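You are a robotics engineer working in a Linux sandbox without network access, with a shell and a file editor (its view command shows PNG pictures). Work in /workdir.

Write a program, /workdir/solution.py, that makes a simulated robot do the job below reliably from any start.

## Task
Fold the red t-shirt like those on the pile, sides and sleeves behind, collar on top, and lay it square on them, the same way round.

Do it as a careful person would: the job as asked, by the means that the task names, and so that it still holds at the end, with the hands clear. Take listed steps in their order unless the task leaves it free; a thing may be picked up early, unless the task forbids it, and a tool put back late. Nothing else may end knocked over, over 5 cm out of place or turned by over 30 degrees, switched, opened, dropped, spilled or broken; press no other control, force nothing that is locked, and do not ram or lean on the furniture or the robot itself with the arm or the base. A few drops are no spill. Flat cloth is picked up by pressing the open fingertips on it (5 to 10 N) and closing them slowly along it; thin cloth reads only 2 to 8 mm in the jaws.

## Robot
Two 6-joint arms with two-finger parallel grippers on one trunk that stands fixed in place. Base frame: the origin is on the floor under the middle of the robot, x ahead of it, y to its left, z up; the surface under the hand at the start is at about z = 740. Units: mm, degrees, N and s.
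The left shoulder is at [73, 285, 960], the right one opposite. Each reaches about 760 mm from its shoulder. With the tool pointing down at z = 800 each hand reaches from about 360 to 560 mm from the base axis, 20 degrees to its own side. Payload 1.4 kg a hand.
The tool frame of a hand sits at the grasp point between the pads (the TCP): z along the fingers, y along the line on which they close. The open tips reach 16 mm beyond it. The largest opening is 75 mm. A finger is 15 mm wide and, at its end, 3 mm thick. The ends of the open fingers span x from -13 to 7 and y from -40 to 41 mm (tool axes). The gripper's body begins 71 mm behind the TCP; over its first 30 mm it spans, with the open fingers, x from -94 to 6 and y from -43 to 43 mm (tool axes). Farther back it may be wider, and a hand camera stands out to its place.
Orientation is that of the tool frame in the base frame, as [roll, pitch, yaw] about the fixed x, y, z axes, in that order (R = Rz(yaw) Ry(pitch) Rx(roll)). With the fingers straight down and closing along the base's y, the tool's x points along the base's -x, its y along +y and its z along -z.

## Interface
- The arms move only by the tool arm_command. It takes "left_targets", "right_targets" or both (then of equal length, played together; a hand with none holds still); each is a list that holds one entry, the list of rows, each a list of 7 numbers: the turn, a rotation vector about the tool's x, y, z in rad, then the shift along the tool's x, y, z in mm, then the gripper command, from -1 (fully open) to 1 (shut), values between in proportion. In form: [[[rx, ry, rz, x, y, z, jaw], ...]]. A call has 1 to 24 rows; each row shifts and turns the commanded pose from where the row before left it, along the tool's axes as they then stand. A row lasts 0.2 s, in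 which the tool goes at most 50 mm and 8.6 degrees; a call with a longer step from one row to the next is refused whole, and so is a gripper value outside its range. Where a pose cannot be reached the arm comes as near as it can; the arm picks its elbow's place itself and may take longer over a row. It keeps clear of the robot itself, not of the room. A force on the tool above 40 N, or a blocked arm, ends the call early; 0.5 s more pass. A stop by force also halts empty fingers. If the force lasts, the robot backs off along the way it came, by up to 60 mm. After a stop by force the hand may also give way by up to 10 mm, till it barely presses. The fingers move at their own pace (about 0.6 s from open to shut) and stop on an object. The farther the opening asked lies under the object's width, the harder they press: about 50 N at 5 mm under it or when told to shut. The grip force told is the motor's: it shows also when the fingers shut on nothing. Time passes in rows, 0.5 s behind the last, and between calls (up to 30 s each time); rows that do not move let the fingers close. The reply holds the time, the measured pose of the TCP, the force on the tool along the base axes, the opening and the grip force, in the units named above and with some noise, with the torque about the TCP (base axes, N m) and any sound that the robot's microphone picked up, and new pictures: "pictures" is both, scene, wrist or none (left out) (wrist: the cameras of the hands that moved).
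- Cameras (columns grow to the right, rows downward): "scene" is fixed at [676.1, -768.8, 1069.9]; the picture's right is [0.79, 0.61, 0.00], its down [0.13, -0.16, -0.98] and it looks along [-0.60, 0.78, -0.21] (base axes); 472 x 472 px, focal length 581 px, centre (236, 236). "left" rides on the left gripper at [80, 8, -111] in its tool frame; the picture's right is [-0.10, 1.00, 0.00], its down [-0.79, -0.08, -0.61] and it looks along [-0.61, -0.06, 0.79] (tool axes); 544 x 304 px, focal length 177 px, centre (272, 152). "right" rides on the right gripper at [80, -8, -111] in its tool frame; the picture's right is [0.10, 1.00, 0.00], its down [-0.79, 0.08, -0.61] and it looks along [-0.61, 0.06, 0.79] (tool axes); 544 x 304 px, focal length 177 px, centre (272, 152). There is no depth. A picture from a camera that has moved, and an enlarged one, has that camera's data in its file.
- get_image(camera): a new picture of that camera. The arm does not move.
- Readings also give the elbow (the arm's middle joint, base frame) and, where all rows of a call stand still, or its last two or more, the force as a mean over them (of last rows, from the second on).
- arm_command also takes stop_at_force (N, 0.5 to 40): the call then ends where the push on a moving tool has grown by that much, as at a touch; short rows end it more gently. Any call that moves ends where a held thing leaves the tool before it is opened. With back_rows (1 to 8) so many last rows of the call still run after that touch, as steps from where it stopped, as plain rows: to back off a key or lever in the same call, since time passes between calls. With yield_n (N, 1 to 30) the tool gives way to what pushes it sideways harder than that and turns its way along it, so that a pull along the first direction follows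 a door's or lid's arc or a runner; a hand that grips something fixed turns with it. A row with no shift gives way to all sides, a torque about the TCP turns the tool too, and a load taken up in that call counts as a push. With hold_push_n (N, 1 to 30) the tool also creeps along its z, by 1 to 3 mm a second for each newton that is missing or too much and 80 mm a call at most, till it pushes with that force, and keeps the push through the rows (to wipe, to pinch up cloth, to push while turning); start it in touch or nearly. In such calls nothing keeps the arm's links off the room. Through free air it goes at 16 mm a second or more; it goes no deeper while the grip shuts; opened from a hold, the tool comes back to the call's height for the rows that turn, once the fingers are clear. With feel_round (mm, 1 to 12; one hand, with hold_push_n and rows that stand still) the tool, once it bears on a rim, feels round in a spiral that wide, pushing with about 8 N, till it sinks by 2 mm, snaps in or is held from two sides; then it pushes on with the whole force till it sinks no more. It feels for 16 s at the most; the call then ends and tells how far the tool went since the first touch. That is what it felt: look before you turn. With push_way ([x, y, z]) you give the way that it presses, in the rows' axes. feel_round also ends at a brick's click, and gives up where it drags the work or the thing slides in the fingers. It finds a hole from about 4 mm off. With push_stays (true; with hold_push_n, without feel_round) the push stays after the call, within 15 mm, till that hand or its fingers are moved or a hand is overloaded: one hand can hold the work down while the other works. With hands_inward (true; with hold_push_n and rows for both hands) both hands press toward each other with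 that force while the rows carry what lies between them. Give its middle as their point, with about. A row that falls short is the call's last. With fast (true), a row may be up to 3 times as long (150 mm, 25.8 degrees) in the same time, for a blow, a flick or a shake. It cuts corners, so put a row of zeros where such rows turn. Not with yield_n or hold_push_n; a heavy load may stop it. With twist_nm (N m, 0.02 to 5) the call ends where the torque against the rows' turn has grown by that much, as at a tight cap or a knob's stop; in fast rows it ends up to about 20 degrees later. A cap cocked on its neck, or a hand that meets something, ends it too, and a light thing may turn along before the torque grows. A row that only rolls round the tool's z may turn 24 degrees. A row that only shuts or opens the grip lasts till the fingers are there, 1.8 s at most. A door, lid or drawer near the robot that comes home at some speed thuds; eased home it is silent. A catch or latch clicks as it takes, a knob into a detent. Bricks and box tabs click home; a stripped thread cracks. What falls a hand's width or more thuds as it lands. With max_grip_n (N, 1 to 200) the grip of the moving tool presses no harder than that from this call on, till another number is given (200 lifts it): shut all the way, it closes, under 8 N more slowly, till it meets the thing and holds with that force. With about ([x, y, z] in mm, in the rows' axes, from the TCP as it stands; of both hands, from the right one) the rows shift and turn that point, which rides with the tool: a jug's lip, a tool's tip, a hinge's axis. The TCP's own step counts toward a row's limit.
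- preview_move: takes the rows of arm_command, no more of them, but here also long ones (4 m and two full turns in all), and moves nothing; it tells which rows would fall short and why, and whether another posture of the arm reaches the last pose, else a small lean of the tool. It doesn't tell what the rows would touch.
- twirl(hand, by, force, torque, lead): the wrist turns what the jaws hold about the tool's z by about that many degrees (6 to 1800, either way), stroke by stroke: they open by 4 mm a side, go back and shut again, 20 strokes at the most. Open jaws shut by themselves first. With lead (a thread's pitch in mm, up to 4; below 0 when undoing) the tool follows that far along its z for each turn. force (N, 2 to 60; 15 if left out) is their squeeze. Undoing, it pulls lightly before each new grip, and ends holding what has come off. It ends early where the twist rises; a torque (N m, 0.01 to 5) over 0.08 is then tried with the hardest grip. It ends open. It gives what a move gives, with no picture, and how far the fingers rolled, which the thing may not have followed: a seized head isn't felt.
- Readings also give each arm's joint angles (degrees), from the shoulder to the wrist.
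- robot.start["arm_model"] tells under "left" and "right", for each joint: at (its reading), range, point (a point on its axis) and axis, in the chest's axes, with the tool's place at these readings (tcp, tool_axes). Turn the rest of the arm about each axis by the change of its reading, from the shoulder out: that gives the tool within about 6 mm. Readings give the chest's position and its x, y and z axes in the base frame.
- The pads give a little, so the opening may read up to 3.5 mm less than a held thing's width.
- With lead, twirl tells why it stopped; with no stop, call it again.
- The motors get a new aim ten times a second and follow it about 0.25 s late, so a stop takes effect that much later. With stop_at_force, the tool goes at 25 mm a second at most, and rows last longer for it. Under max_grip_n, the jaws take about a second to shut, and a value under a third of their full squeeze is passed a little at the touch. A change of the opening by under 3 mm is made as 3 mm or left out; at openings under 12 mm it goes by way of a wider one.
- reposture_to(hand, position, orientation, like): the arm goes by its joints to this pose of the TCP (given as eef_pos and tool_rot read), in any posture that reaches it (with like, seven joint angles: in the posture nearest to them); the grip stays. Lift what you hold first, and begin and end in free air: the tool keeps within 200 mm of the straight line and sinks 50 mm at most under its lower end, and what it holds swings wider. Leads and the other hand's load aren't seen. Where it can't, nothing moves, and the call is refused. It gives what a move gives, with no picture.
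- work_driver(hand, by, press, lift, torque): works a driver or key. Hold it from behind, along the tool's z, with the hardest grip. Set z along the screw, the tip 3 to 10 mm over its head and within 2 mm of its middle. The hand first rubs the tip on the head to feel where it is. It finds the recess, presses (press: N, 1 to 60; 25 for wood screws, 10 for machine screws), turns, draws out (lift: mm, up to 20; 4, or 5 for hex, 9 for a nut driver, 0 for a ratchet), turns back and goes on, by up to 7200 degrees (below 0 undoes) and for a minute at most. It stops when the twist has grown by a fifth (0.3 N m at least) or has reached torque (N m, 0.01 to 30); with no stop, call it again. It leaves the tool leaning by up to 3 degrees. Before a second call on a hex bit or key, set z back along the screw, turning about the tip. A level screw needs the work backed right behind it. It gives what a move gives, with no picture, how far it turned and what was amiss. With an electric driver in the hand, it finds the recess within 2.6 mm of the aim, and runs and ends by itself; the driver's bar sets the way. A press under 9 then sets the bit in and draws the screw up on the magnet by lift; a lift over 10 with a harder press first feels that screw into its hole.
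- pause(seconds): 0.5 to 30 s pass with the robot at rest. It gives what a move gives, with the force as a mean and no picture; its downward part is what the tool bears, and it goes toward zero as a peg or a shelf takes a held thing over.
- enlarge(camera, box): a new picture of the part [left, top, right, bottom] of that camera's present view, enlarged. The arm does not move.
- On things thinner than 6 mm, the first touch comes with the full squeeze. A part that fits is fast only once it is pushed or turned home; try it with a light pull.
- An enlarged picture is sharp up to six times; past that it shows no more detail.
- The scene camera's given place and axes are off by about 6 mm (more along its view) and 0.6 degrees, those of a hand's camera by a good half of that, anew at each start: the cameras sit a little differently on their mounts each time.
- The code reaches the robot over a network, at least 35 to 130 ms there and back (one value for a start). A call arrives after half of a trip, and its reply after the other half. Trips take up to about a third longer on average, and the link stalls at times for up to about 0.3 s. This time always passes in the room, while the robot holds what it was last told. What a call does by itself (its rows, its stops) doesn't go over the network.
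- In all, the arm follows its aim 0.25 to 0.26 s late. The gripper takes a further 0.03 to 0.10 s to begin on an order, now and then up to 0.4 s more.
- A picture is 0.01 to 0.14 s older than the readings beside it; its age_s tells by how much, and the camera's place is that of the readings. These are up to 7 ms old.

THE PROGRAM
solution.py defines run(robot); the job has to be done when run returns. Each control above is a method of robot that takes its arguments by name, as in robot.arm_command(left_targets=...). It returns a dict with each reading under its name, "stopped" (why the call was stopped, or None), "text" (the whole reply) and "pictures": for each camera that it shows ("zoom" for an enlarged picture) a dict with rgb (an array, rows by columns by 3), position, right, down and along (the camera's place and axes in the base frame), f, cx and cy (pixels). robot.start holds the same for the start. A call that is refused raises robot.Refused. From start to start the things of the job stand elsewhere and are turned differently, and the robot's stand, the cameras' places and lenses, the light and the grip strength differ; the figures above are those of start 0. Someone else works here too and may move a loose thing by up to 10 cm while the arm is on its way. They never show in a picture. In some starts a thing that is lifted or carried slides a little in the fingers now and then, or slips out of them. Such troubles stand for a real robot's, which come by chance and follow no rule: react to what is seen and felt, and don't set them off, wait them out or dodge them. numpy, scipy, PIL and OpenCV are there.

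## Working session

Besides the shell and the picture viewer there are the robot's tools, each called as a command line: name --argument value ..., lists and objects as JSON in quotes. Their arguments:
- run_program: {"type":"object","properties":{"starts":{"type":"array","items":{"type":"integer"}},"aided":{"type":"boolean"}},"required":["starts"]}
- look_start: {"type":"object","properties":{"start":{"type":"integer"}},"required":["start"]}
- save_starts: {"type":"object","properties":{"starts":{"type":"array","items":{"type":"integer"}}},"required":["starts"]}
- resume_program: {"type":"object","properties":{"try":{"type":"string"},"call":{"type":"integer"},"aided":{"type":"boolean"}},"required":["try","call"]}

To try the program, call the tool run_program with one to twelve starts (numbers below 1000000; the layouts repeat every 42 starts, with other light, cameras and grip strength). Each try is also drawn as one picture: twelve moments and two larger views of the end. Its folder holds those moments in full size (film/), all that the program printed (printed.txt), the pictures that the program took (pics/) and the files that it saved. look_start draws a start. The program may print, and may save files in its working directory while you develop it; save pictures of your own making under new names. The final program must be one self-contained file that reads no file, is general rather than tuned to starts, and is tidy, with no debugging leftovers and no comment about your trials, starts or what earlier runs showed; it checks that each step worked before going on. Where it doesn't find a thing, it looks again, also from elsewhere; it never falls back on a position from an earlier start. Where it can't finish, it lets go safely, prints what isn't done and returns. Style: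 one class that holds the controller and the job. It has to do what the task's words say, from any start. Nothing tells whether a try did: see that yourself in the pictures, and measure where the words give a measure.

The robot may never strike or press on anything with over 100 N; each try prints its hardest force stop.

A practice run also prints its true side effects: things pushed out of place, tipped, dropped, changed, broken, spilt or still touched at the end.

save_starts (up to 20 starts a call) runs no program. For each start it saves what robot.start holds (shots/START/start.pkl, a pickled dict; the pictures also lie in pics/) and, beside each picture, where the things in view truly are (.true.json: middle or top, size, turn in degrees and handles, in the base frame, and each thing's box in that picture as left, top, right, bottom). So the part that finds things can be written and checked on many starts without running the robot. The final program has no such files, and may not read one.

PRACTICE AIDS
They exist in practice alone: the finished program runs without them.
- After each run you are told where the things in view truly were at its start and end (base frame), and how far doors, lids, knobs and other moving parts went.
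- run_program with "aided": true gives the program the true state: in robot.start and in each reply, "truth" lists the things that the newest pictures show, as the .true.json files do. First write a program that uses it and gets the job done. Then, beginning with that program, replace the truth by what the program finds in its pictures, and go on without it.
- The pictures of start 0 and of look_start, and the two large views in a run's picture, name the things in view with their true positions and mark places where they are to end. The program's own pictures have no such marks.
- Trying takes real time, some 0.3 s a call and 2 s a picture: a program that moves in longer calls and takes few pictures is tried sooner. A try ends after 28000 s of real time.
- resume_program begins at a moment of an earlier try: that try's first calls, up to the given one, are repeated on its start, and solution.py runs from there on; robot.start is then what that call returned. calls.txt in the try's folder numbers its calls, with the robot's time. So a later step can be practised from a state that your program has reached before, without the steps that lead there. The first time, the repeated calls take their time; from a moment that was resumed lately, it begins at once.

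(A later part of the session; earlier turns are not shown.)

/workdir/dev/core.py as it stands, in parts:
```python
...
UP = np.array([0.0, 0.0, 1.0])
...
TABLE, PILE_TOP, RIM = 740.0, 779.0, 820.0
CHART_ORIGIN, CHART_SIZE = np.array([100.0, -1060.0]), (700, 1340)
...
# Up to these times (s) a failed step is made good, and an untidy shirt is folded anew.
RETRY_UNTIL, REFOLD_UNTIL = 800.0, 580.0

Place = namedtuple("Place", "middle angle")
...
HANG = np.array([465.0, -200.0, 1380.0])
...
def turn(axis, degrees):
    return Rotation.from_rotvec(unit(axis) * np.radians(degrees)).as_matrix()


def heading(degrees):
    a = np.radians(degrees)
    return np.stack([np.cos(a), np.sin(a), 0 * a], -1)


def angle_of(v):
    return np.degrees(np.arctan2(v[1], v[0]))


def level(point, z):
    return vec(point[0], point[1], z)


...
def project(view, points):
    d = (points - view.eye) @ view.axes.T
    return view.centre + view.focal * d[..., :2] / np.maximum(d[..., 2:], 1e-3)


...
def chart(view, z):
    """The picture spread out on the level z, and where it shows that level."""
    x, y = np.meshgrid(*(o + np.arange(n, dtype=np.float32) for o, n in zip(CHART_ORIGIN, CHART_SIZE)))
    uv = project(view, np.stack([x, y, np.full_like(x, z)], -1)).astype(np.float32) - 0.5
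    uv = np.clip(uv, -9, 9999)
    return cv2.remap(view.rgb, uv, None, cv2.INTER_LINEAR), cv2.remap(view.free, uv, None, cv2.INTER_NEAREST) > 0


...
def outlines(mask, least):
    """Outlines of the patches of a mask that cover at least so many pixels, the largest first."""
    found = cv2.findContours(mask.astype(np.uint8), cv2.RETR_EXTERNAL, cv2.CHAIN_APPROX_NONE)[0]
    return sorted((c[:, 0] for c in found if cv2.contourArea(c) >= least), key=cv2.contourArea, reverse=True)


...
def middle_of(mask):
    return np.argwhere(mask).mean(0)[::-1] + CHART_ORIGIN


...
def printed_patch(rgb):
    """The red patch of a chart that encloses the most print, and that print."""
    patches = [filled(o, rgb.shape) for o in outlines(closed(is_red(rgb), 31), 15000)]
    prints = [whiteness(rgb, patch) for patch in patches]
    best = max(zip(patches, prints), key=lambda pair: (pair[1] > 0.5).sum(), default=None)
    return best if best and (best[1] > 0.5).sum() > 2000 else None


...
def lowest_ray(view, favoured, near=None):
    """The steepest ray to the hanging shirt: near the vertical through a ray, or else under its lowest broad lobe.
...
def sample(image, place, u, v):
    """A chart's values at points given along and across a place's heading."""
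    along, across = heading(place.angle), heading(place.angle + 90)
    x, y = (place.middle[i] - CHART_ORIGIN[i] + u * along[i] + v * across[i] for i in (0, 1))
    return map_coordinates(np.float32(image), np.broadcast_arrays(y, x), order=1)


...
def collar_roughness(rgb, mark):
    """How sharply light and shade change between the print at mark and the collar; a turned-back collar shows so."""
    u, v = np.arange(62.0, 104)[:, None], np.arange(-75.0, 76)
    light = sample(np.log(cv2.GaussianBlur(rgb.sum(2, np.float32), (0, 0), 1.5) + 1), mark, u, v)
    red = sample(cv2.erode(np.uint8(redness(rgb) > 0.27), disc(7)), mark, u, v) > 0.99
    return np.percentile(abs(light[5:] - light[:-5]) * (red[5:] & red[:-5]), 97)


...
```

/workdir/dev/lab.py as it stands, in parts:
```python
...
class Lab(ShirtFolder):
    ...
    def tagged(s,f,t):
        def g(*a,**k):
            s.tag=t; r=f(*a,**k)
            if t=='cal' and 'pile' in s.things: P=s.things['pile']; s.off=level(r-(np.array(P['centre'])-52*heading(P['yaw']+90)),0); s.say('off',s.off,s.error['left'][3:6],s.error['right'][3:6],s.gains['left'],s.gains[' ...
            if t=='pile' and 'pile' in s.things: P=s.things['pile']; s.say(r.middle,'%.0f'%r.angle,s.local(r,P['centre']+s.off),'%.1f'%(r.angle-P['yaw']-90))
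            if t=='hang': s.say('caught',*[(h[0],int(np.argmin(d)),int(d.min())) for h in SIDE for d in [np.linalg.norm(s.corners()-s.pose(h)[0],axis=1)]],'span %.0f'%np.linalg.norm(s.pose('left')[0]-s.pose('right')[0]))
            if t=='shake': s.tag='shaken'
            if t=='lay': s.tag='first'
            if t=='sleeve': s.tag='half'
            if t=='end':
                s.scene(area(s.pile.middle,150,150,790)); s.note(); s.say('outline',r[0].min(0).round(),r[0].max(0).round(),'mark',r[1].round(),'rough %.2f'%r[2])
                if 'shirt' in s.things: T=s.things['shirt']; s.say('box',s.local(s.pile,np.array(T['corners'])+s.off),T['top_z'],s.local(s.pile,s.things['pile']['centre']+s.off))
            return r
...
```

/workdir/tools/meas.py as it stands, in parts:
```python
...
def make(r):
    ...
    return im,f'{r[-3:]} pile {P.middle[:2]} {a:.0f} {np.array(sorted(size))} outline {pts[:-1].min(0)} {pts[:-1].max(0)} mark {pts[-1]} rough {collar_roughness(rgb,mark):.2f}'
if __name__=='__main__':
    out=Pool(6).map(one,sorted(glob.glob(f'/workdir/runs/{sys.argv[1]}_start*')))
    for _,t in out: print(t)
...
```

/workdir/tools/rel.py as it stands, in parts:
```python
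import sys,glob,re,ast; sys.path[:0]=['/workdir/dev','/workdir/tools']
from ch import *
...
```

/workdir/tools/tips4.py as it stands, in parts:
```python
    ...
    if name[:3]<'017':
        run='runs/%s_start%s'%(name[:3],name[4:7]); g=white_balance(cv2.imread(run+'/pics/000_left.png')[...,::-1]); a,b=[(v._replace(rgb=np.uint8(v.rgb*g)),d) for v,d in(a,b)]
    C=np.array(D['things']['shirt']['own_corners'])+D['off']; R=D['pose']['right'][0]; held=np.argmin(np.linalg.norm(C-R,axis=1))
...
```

View /workdir/view/m.jpg

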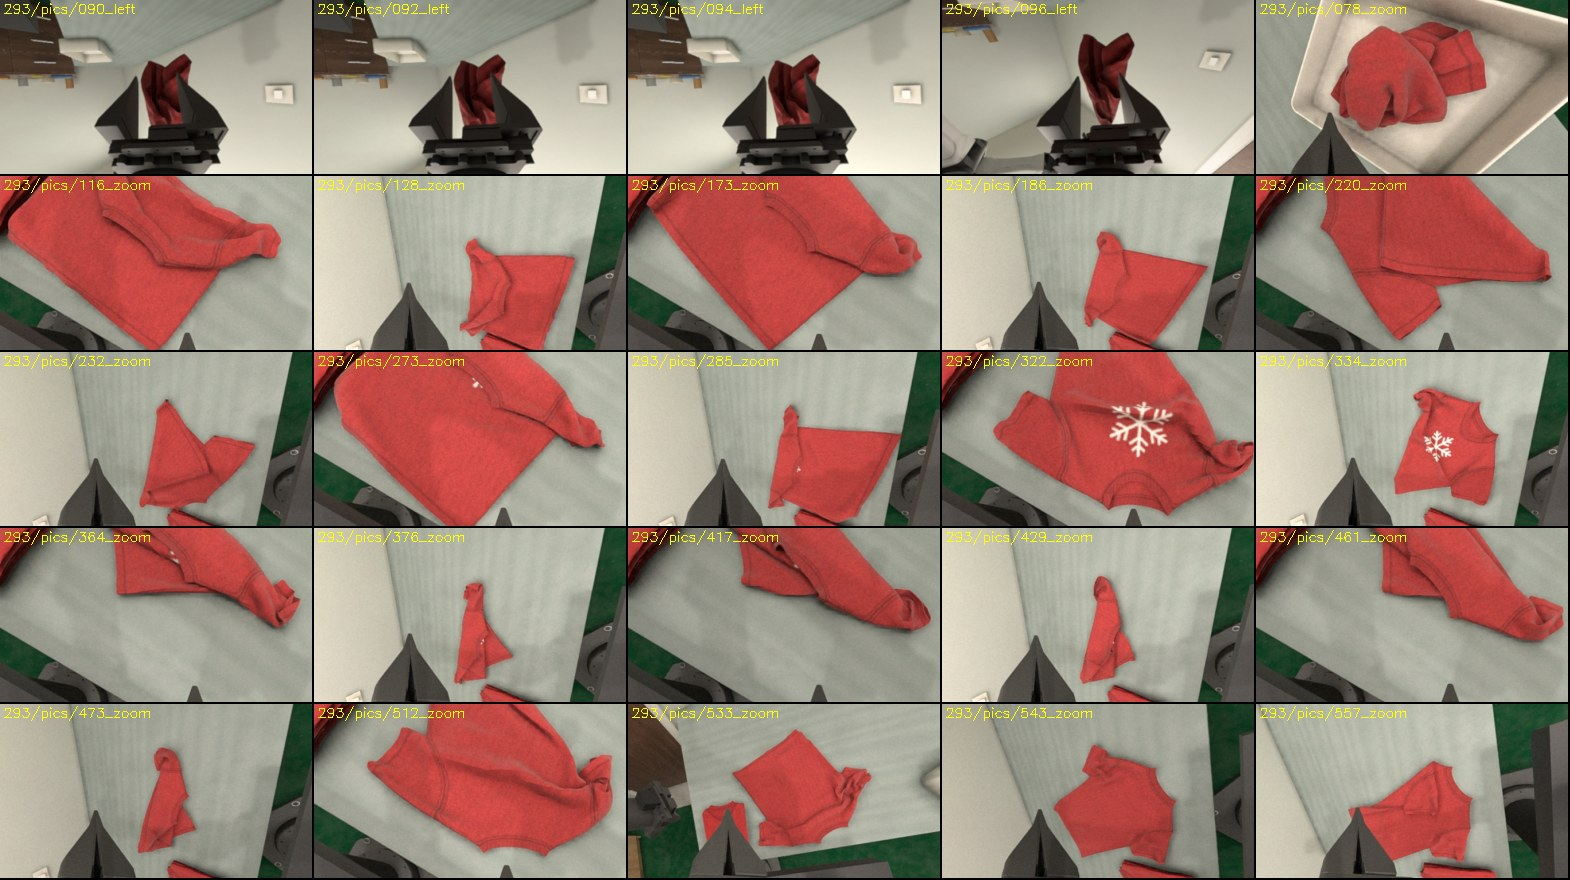

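```bash
cd /workdir; cat > tools/hangs.py <<'E'
import sys; sys.path[:0]=['/workdir/tools']
from meas import *
def one(r):
    s,view,zs,fs=make(r); s.jaw['left']=56.; out=[]; groups=[]
    for i,f in enumerate(fs[14:],14):
        if f.endswith('left.png') and not (i+1<len(fs) and 'zoom' in fs[i+1]):
            v=view(f,'left')
            if groups and np.linalg.norm(groups[-1][1].eye-v.eye)<12 and fs[i-1].endswith('left.png'): groups[-1]=(f,v)
            else: groups.append((f,v))
    near=None
    for f,v in groups:
        low=v.eye[2]<np.mean([g[1].eye[2] for g in groups])
        ray=lowest_ray(v,heading(angle_of(HANG-v.eye)-90),near if low else None); near=ray
        # upright picture: azimuth against elevation
        b=angle_of(HANG-v.eye); az,el=np.meshgrid(np.linspace(b+32,b-32,190),np.linspace(55,-20,222))
        d=heading(az)*np.cos(np.radians(el))[...,None]+UP*np.sin(np.radians(el))[...,None]
        im=cv2.remap(cv2.imread(f),np.float32(project(v,v.eye+d)-.5),None,cv2.INTER_CUBIC); im=np.uint8(255*(im/255.)**.6)
        if ray is not None: cv2.circle(im,(int((b+32-angle_of(ray))/64*190),int((55-np.degrees(np.arcsin(ray[2])))/75*222)),5,(0,255,0),1)
        cv2.putText(im,r[-3:]+' '+os.path.basename(f)[:3],(3,218),0,.45,(0,0,0),1); out.append(np.pad(im,((0,2),(0,3),(0,0))))
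    return out
if __name__=='__main__':
    ims=sum(Pool(6).map(one,sorted(glob.glob(f'/workdir/runs/{sys.argv[1]}_start*'))),[]); ims+=[0*ims[0]]*(-len(ims)%8)
    cv2.imwrite('/workdir/view/m.jpg',np.vstack([np.hstack(ims[i:i+8]) for i in range(0,len(ims),8)]),[1,90])
E
OMP_NUM_THREADS=1 python3 -W ignore tools/hangs.py 030
```

```text
(no output)
```

View /workdir/view/m.jpg

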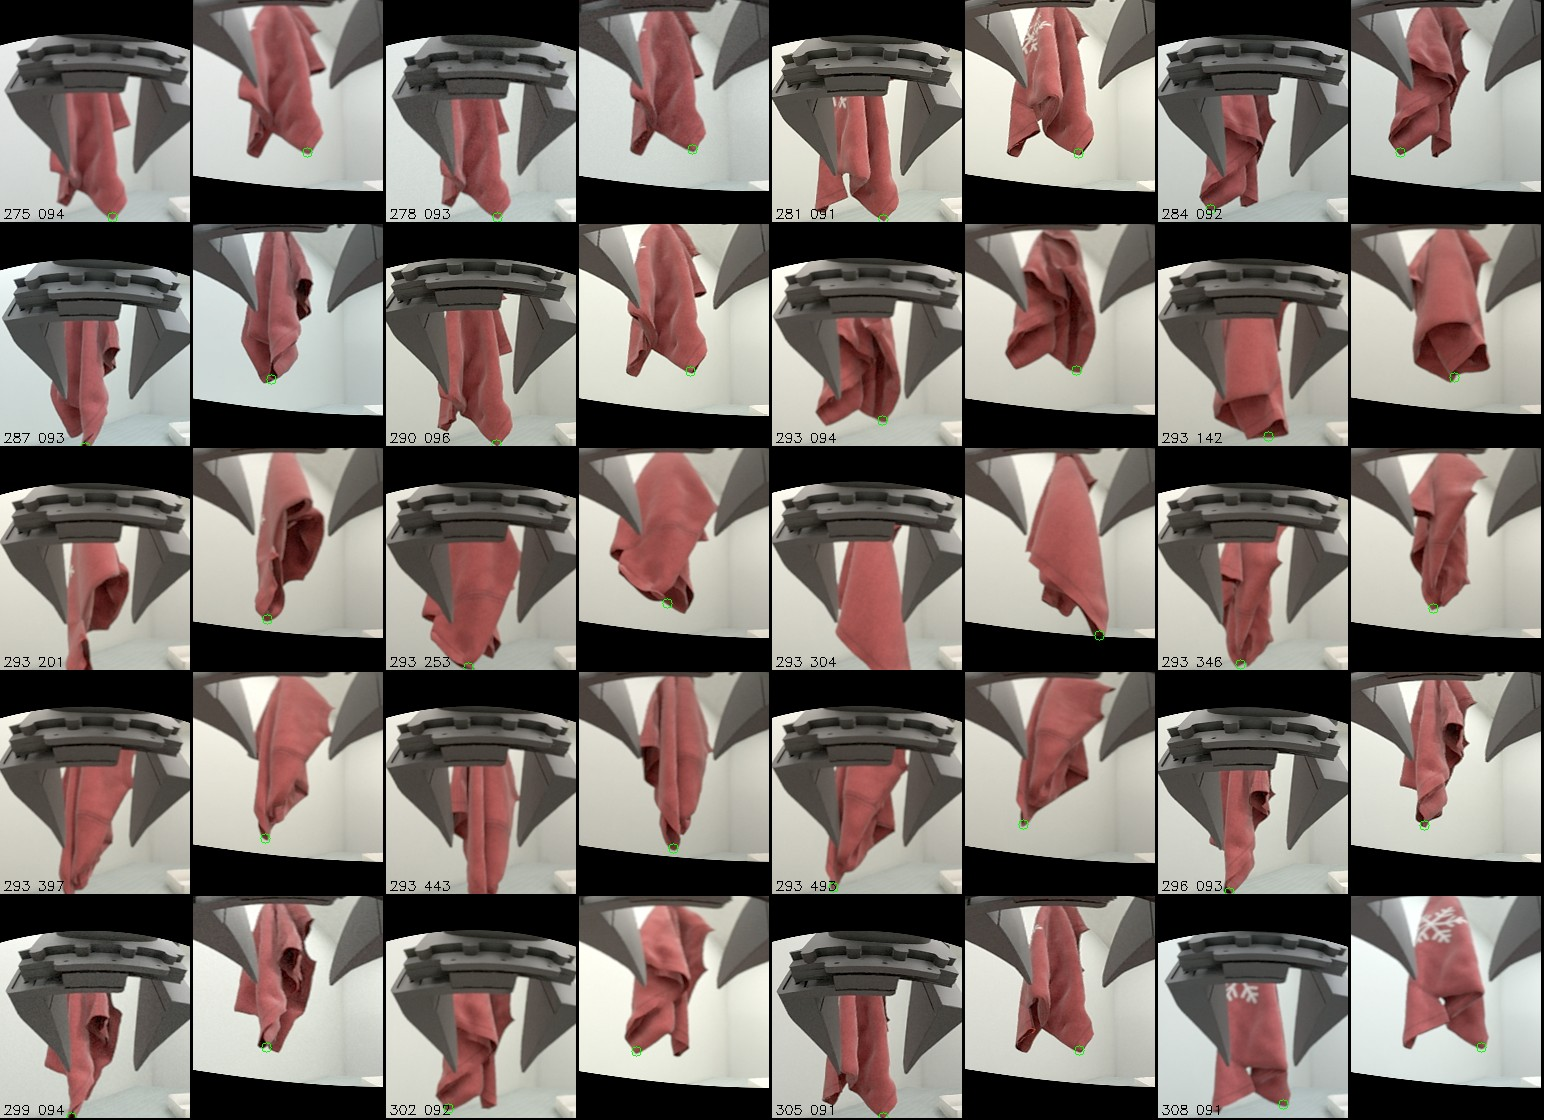

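```bash
cd /workdir; sed -i 's/^RETRY_UNTIL, REFOLD_UNTIL = 800.0, 580.0$/RETRY_UNTIL, REFOLD_UNTIL = 1600.0, 1100.0/' dev/core.py; cp dev/core.py solution.py; diff runs/030_start275/solution.py solution.py; python3 -c "import solution; print(solution.RETRY_UNTIL)"
```

```text
45c45
< RETRY_UNTIL, REFOLD_UNTIL = 800.0, 580.0
---
> RETRY_UNTIL, REFOLD_UNTIL = 1600.0, 1100.0
1600.0
```

run_program --starts '[318]'

```text
start 318: the program ran to its end; ended at 841 s after 477 calls; force stops 0; side effects: none; picture: runs/032_start318/film.png
truly, at the start (base frame, mm): red t-shirt middle [423.0, -358.0, 776.0], its own corners (two of the hem, then the upper outer ends) [[403.0, -281.0, 745.0], [425.0, -351.0, 745.0], [335.0, -425.0, 745.0], [488.0, -290.0, 745.0]], the middle of its top edge [416.0, -445.0, 749.0], 20% lying open; folded red t-shirt middle [356.0, -27.0, 771.0], turned -93.0 degrees; folded red t-shirt middle [366.0, -26.0, 750.0], turned -95.0 degrees; shirt basket middle [413.0, -357.0, 780.0], turned -169.0 degrees
truly, at the end (base frame, mm): red t-shirt middle [343.0, -26.0, 795.0], its own corners (two of the hem, then the upper outer ends) [[427.0, -1.0, 785.0], [408.0, -78.0, 783.0], [382.0, -45.0, 787.0], [377.0, 50.0, 789.0]], the middle of its top edge [466.0, -34.0, 783.0], 29% lying open; shirt basket middle [407.0, -357.0, 780.0], turned -169.0 degrees; folded red t-shirt middle [356.0, -27.0, 771.0], turned -93.0 degrees; folded red t-shirt middle [366.0, -26.0, 750.0], turned -95.0 degrees
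truly, parts that move: room light switch turns from -12 (shut) to 12 (open) degrees: 12 at the start, 12 to 12 on the way, 12 at the end
Beginning anew: the shirt does not lie square on the pile.
Beginning anew: the shirt does not lie as it should.
Beginning anew: the shirt does not lie flat.
```

save_starts --starts '[318]'

```text
shots/318: start.pkl, pics/000_scene.true.json, pics/000_right.true.json, pics/000_left.true.json
```

```bash
cd /workdir; diff runs/032_start318/solution.py solution.py && echo same file; ls runs | tail -4; cat runs/032_start318/printed.txt; ls runs/032_start318/pics/*.png | xargs -n1 basename | sed -n 16,140p | tr '\n' ' '
```

```text
same file
030_start302
030_start305
030_start308
032_start318
Beginning anew: the shirt does not lie square on the pile.
Beginning anew: the shirt does not lie as it should.
Beginning anew: the shirt does not lie flat.
054_left.png 055_zoom.png 060_right.png 073_right.png 077_right.png 078_zoom.png 089_left.png 091_left.png 093_left.png 095_left.png 097_left.png 099_left.png 102_left.png 105_left.png 107_left.png 122_right.png 123_zoom.png 144_right.png 145_zoom.png 154_right.png 155_zoom.png 162_right.png 170_right.png 171_zoom.png 177_right.png 185_right.png 186_zoom.png 195_right.png 196_zoom.png 201_left.png 202_zoom.png 224_left.png 225_zoom.png 237_right.png 238_zoom.png 241_right.png 242_zoom.png 253_left.png 255_left.png 257_left.png 259_left.png 261_left.png 263_left.png 265_left.png 278_right.png 279_zoom.png 290_right.png 291_zoom.png 300_left.png 302_left.png 304_left.png 306_left.png 308_left.png 310_left.png 323_right.png 324_zoom.png 345_right.png 346_zoom.png 356_right.png 357_zoom.png 366_right.png 367_zoom.png 377_right.png 378_zoom.png 389_left.png 391_left.png 393_left.png 395_left.png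 397_left.png 399_left.png 401_left.png 414_right.png 415_zoom.png 435_right.png 436_zoom.png 445_right.png 446_zoom.png 452_right.png 459_right.png 460_zoom.png 467_right.png 475_right.png 476_zoom.png 484_right.png 485_zoom.png 489_left.png 490_zoom.png 510_left.png 511_zoom.png 516_right.png 528_right.png 
```

View /workdir/runs/032_start318/film.png

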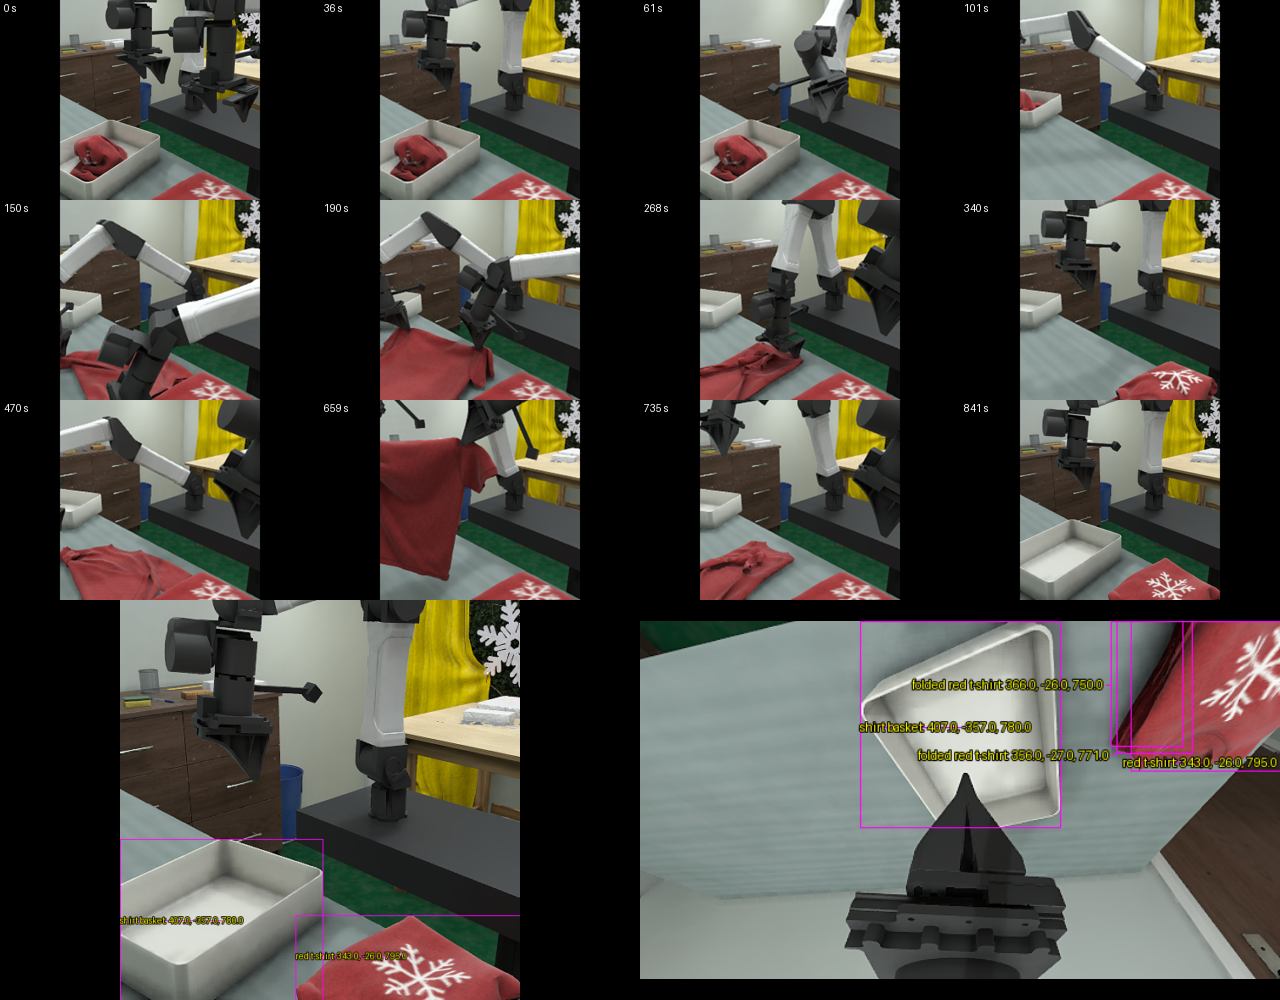

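```bash
cd /workdir; cat > /tmp/m2.py <<'E'
import sys; sys.path[:0]=['/workdir/tools']
from meas import *
def tops(job):
    r,idx=job; s,view,zs,fs=make(r); lz=[f for f,h in zs if h=='left']
    found=printed_patch(chart(view(lz[0],'left'),PILE_TOP)[0]); m,size,a=cv2.minAreaRect(outlines(found[0],0)[0]); a=(a+45)%90-45
    P=Place(level(m+CHART_ORIGIN,PILE_TOP)+4*heading(a),a); out=[]
    for i in idx:
        rgb=chart(view(lz[i],'left'),PILE_TOP+25)[0]; found=printed_patch(rgb); mark=Place(level(middle_of(found[1]>.5),PILE_TOP),a)
        pts=(np.r_[outlines(found[0],0)[0]+CHART_ORIGIN,[mark.middle[:2]]]-P.middle[:2])@turn(UP,a)[:2,:2]
        u,v=np.meshgrid(np.arange(165,-150,-.4),np.arange(150,-150,-.4),indexing='ij')
        im=np.dstack([sample(rgb[...,k],P,u,v) for k in(2,1,0)]); im=np.ascontiguousarray(np.uint8(np.clip(im*1.25,0,255)))
        for d,c in((0,(0,255,0)),(25,(255,128,0)),(-25,(255,128,0))): cv2.rectangle(im,(int((150-94.5-d)*2.5),int((165-114.5-d)*2.5)),(int((150+94.5+d)*2.5),int((165+114.5+d)*2.5)),c,1)
        cv2.putText(im,r[-3:]+' '+os.path.basename(lz[i])[:3],(3,22),0,.8,(0,0,0),2); out.append(im)
        print(r[-3:],os.path.basename(lz[i]),'outline',pts[:-1].min(0),pts[:-1].max(0),'mark',pts[-1],'rough %.2f'%collar_roughness(rgb,mark),flush=True)
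    return out
R_='/workdir/runs/'
ims=sum(Pool(3).map(tops,[(R_+'032_start318',(2,-1)),(R_+'030_start299',(-1,)),(R_+'030_start308',(-1,))]),[])
cv2.imwrite('/workdir/view/m.jpg',np.vstack([np.hstack(ims[:2]),np.hstack(ims[2:])]),[1,90])
E
OMP_NUM_THREADS=1 python3 -W ignore /tmp/m2.py; grep -v -E "^[0-9]+ [0-9.]+ s [a-z_]+$" runs/030_start287/calls.txt | head; cat runs/030_start287/printed.txt; ls runs/030_start287/pics/*.png | xargs -n1 basename | sed -n 16,60p | tr '\n' ' '; echo; awk '{printf "%s:%.1f%s ", $1,$2-p,substr($4,1,1); p=$2}' runs/030_start287/calls.txt; echo; awk '{printf "%s:%.1f%s ", $1,$2-p,substr($4,1,1); p=$2}' runs/030_start305/calls.txt
```

```text
318 225_zoom.png outline [-136.  -91.] [102.  93.] mark [-60.  -6.] rough 0.12
318 511_zoom.png outline [-122.  -99.] [123.  94.] mark [-30.   0.] rough 0.10
299 231_zoom.png outline [-108. -104.] [112.  89.] mark [-32. -15.] rough 0.09
308 219_zoom.png outline [-122.  -97.] [106. 106.] mark [-41.  -4.] rough 0.09
054_left.png 055_zoom.png 061_right.png 075_right.png 079_right.png 080_zoom.png 091_left.png 093_left.png 095_left.png 097_left.png 112_right.png 113_zoom.png 134_right.png 135_zoom.png 144_right.png 145_zoom.png 152_right.png 160_right.png 161_zoom.png 168_right.png 175_right.png 176_zoom.png 185_right.png 186_zoom.png 191_left.png 192_zoom.png 214_left.png 215_zoom.png 219_right.png 230_right.png 
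1:1.5a 2:3.8a 3:1.1p 4:0.1g 5:3.0a 6:1.1p 7:0.1g 8:1.5a 9:1.1p 10:0.1g 11:5.4a 12:1.1p 13:0.1g 14:3.1a 15:1.1p 16:0.1g 17:4.2a 18:1.1p 19:0.1g 20:5.5a 21:1.1a 22:4.2a 23:1.2p 24:0.1g 25:1.7a 26:1.1p 27:0.1g 28:2.2a 29:1.1p 30:0.1g 31:2.1a 32:1.1p 33:0.1g 34:4.2a 35:1.1p 36:0.1g 37:3.5a 38:1.1p 39:0.1g 40:4.8a 41:5.5a 42:1.6p 43:0.1g 44:0.1e 45:4.7a 46:4.2a 47:1.7p 48:0.0g 49:4.3a 50:1.1a 51:0.8a 52:1.0a 53:1.2a 54:3.5a 55:1.4a 56:1.6a 57:2.8a 58:1.6p 59:0.1g 60:5.8a 61:1.6p 62:0.1g 63:0.1e 64:3.2a 65:3.0a 66:1.4a 67:4.2a 68:0.8a 69:3.8a 70:4.4a 71:0.1g 72:1.1p 73:0.1g 74:1.5a 75:0.1g 76:1.1p 77:0.1g 78:1.4a 79:1.1a 80:1.2a 81:2.4a 82:2.8a 83:3.6a 84:1.5a 85:1.8a 86:2.0a 87:5.5a 88:1.6p 89:0.1g 90:0.1e 91:3.9a 92:2.6a 93:1.2a 94:4.8a 95:8.3a 96:0.8a 97:3.2a 98:2.5a 99:3.9a 100:1.5a 101:2.8a 102:1.4a 103:2.8a 104:5.7a 105:1.0a 106:1.6p 107:0.1g 108:0.1e 109:4.7a 110:1.0a 111:3.6a 112:1.2a 113:0.9a 114:3.4a 115:1.6p 116:0.1g 117:0.2e 118:3.6a 119:1.0a 120:3.1a 121:0.8a 122:1.8a 123:0.1g 124:0.9a 125:5.6a 126:1.6a 127:0.8a 128:2.3a 129:1.6p 130:0.1g 131:0.2e 132:2.5a 133:1.0a 134:3.0a 135:0.8a 136:1.8a 137:0.1g 138:0.9a 139:1.4a 140:1.7a 141:0.8a 142:3.9a 143:1.6p 144:0.1g 145:0.1e 146:3.9a 147:1.1a 148:4.4a 149:1.2a 150:0.9a 151:3.0a 152:1.6p 153:0.1g 154:0.2e 155:2.7a 156:3.8a 157:1.6p 158:0.1g 159:0.1e 160:2.1a 161:4.5a 162:1.0a 163:8.0a 164:3.4a 165:0.8a 166:0.8a 167:3.2a 168:3.3a 169:1.3p 170:3.8a 171:2.7a 172:1.4a 173:5.6a 174:2.5a 175:2.4a 176:3.4a 177:1.6p 178:0.1g 179:0.1e 180:5.6a 181:3.2a 182:1.6p 183:0.2g 184:4.5a 185:1.0a 186:1.1a 187:1.0a 188:3.6a 189:1.0a 190:1.4a 191:2.9a 192:1.6p 193:0.1g 194:2.8a 
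1:2.6a 2:3.7a 3:1.1p 4:0.1g 5:3.2a 6:1.0p 7:0.1g 8:1.5a 9:1.1p 10:0.0g 11:5.4a 12:1.1p 13:0.1g 14:3.2a 15:1.0p 16:0.1g 17:4.1a 18:1.1p 19:0.0g 20:5.5a 21:1.0a 22:4.1a 23:1.1p 24:0.1g 25:1.7a 26:1.1p 27:0.0g 28:2.1a 29:1.1p 30:0.0g 31:1.7a 32:1.1p 33:0.0g 34:4.2a 35:1.0p 36:0.1g 37:3.5a 38:1.1p 39:0.0g 40:4.8a 41:3.7a 42:1.6p 43:0.0g 44:0.1e 45:2.9a 46:3.6a 47:1.6p 48:0.0g 49:3.2a 50:0.9a 51:1.0a 52:1.5a 53:3.4a 54:0.9a 55:1.5a 56:3.0a 57:1.6p 58:0.0g 59:5.7a 60:1.5p 61:0.1g 62:0.1e 63:3.0a 64:3.0a 65:1.4a 66:4.3a 67:1.0a 68:3.6a 69:4.6a 70:0.1g 71:1.0p 72:0.1g 73:1.4a 74:0.0g 75:1.1p 76:0.1g 77:1.4a 78:1.0a 79:5.5a 80:2.4a 81:2.8a 82:3.4a 83:1.1a 84:2.0a 85:1.8a 86:5.4a 87:1.6p 88:0.0g 89:0.1e 90:3.9a 91:2.5a 92:1.0a 93:0.8a 94:6.1a 95:8.2a 96:0.8a 97:1.1a 98:3.0a 99:2.5a 100:3.8a 101:1.4a 102:2.7a 103:1.5a 104:2.5a 105:5.4a 106:1.1a 107:1.6p 108:0.0g 109:0.1e 110:4.5a 111:1.1a 112:0.7a 113:3.6a 114:1.2a 115:0.8a 116:3.4a 117:1.5p 118:0.1g 119:0.0e 120:3.4a 121:1.0a 122:3.0a 123:0.8a 124:1.8a 125:0.0g 126:0.8a 127:1.0a 128:1.6a 129:0.7a 130:2.3a 131:1.5p 132:0.1g 133:0.0e 134:2.7a 135:1.0a 136:2.9a 137:0.8a 138:1.8a 139:0.1g 140:0.8a 141:1.0a 142:1.5a 143:0.8a 144:4.0a 145:1.6p 146:0.1g 147:0.0e 148:4.1a 149:1.0a 150:4.1a 151:1.2a 152:0.8a 153:2.4a 154:1.6p 155:0.0g 156:0.1e 157:2.9a 158:3.8a 159:1.5p 160:0.1g 161:0.1e 162:2.0a 163:4.4a 164:1.0a 165:8.7a 166:3.4a 167:1.3a 168:0.8a 169:3.1a 170:3.4a 171:1.3p 172:3.3a 173:2.6a 174:1.3a 175:1.0a 176:2.4a 177:2.6a 178:4.7a 179:1.5p 180:0.1g 181:0.1e 182:3.0a 183:3.9a 184:1.6p 185:0.0g 186:3.0a 187:1.1a 188:1.0a 189:1.0a 190:3.4a 191:0.9a 192:1.4a 193:2.3a 194:1.6p 195:0.0g 196:3.2a 
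```

View /workdir/view/m.jpg

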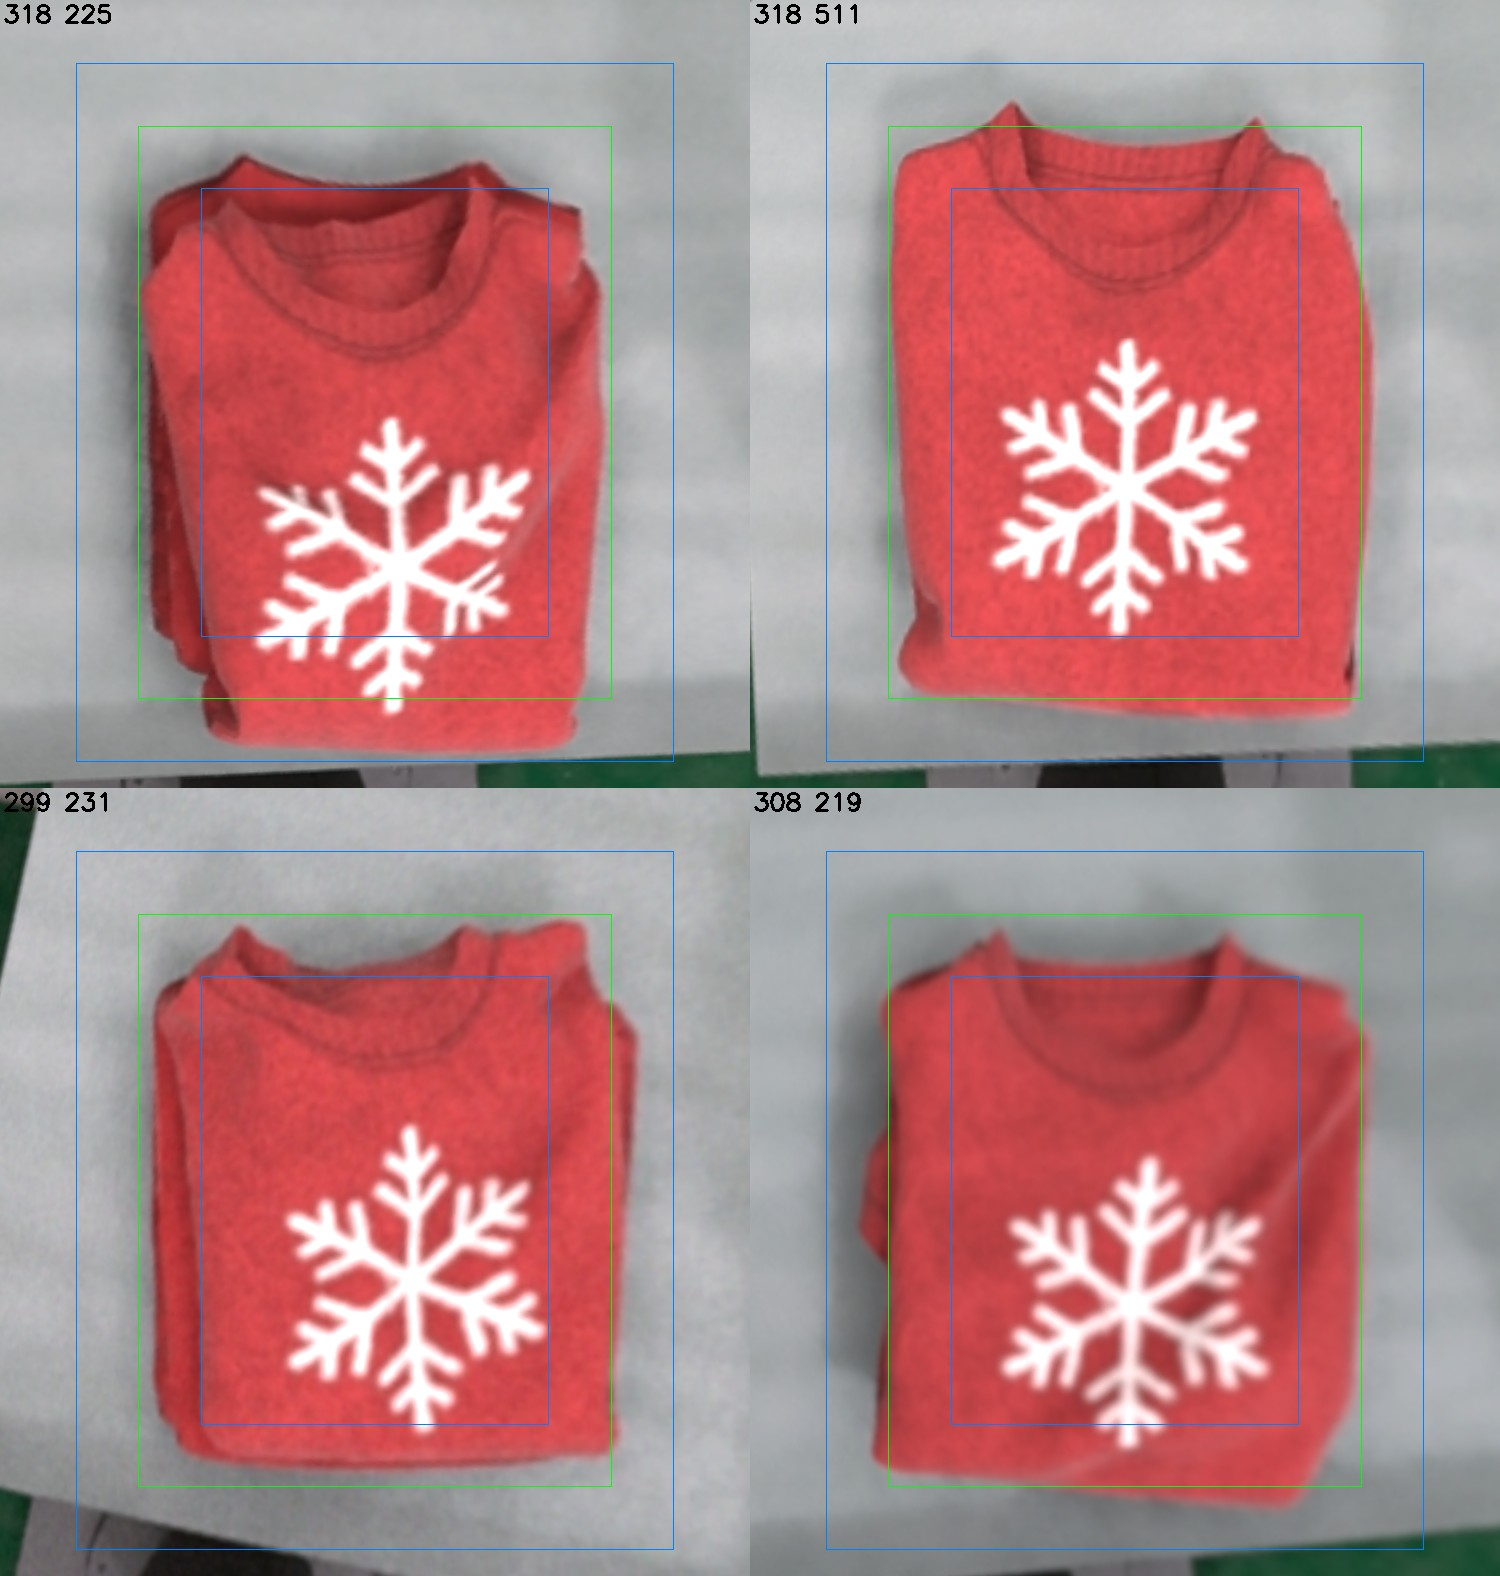

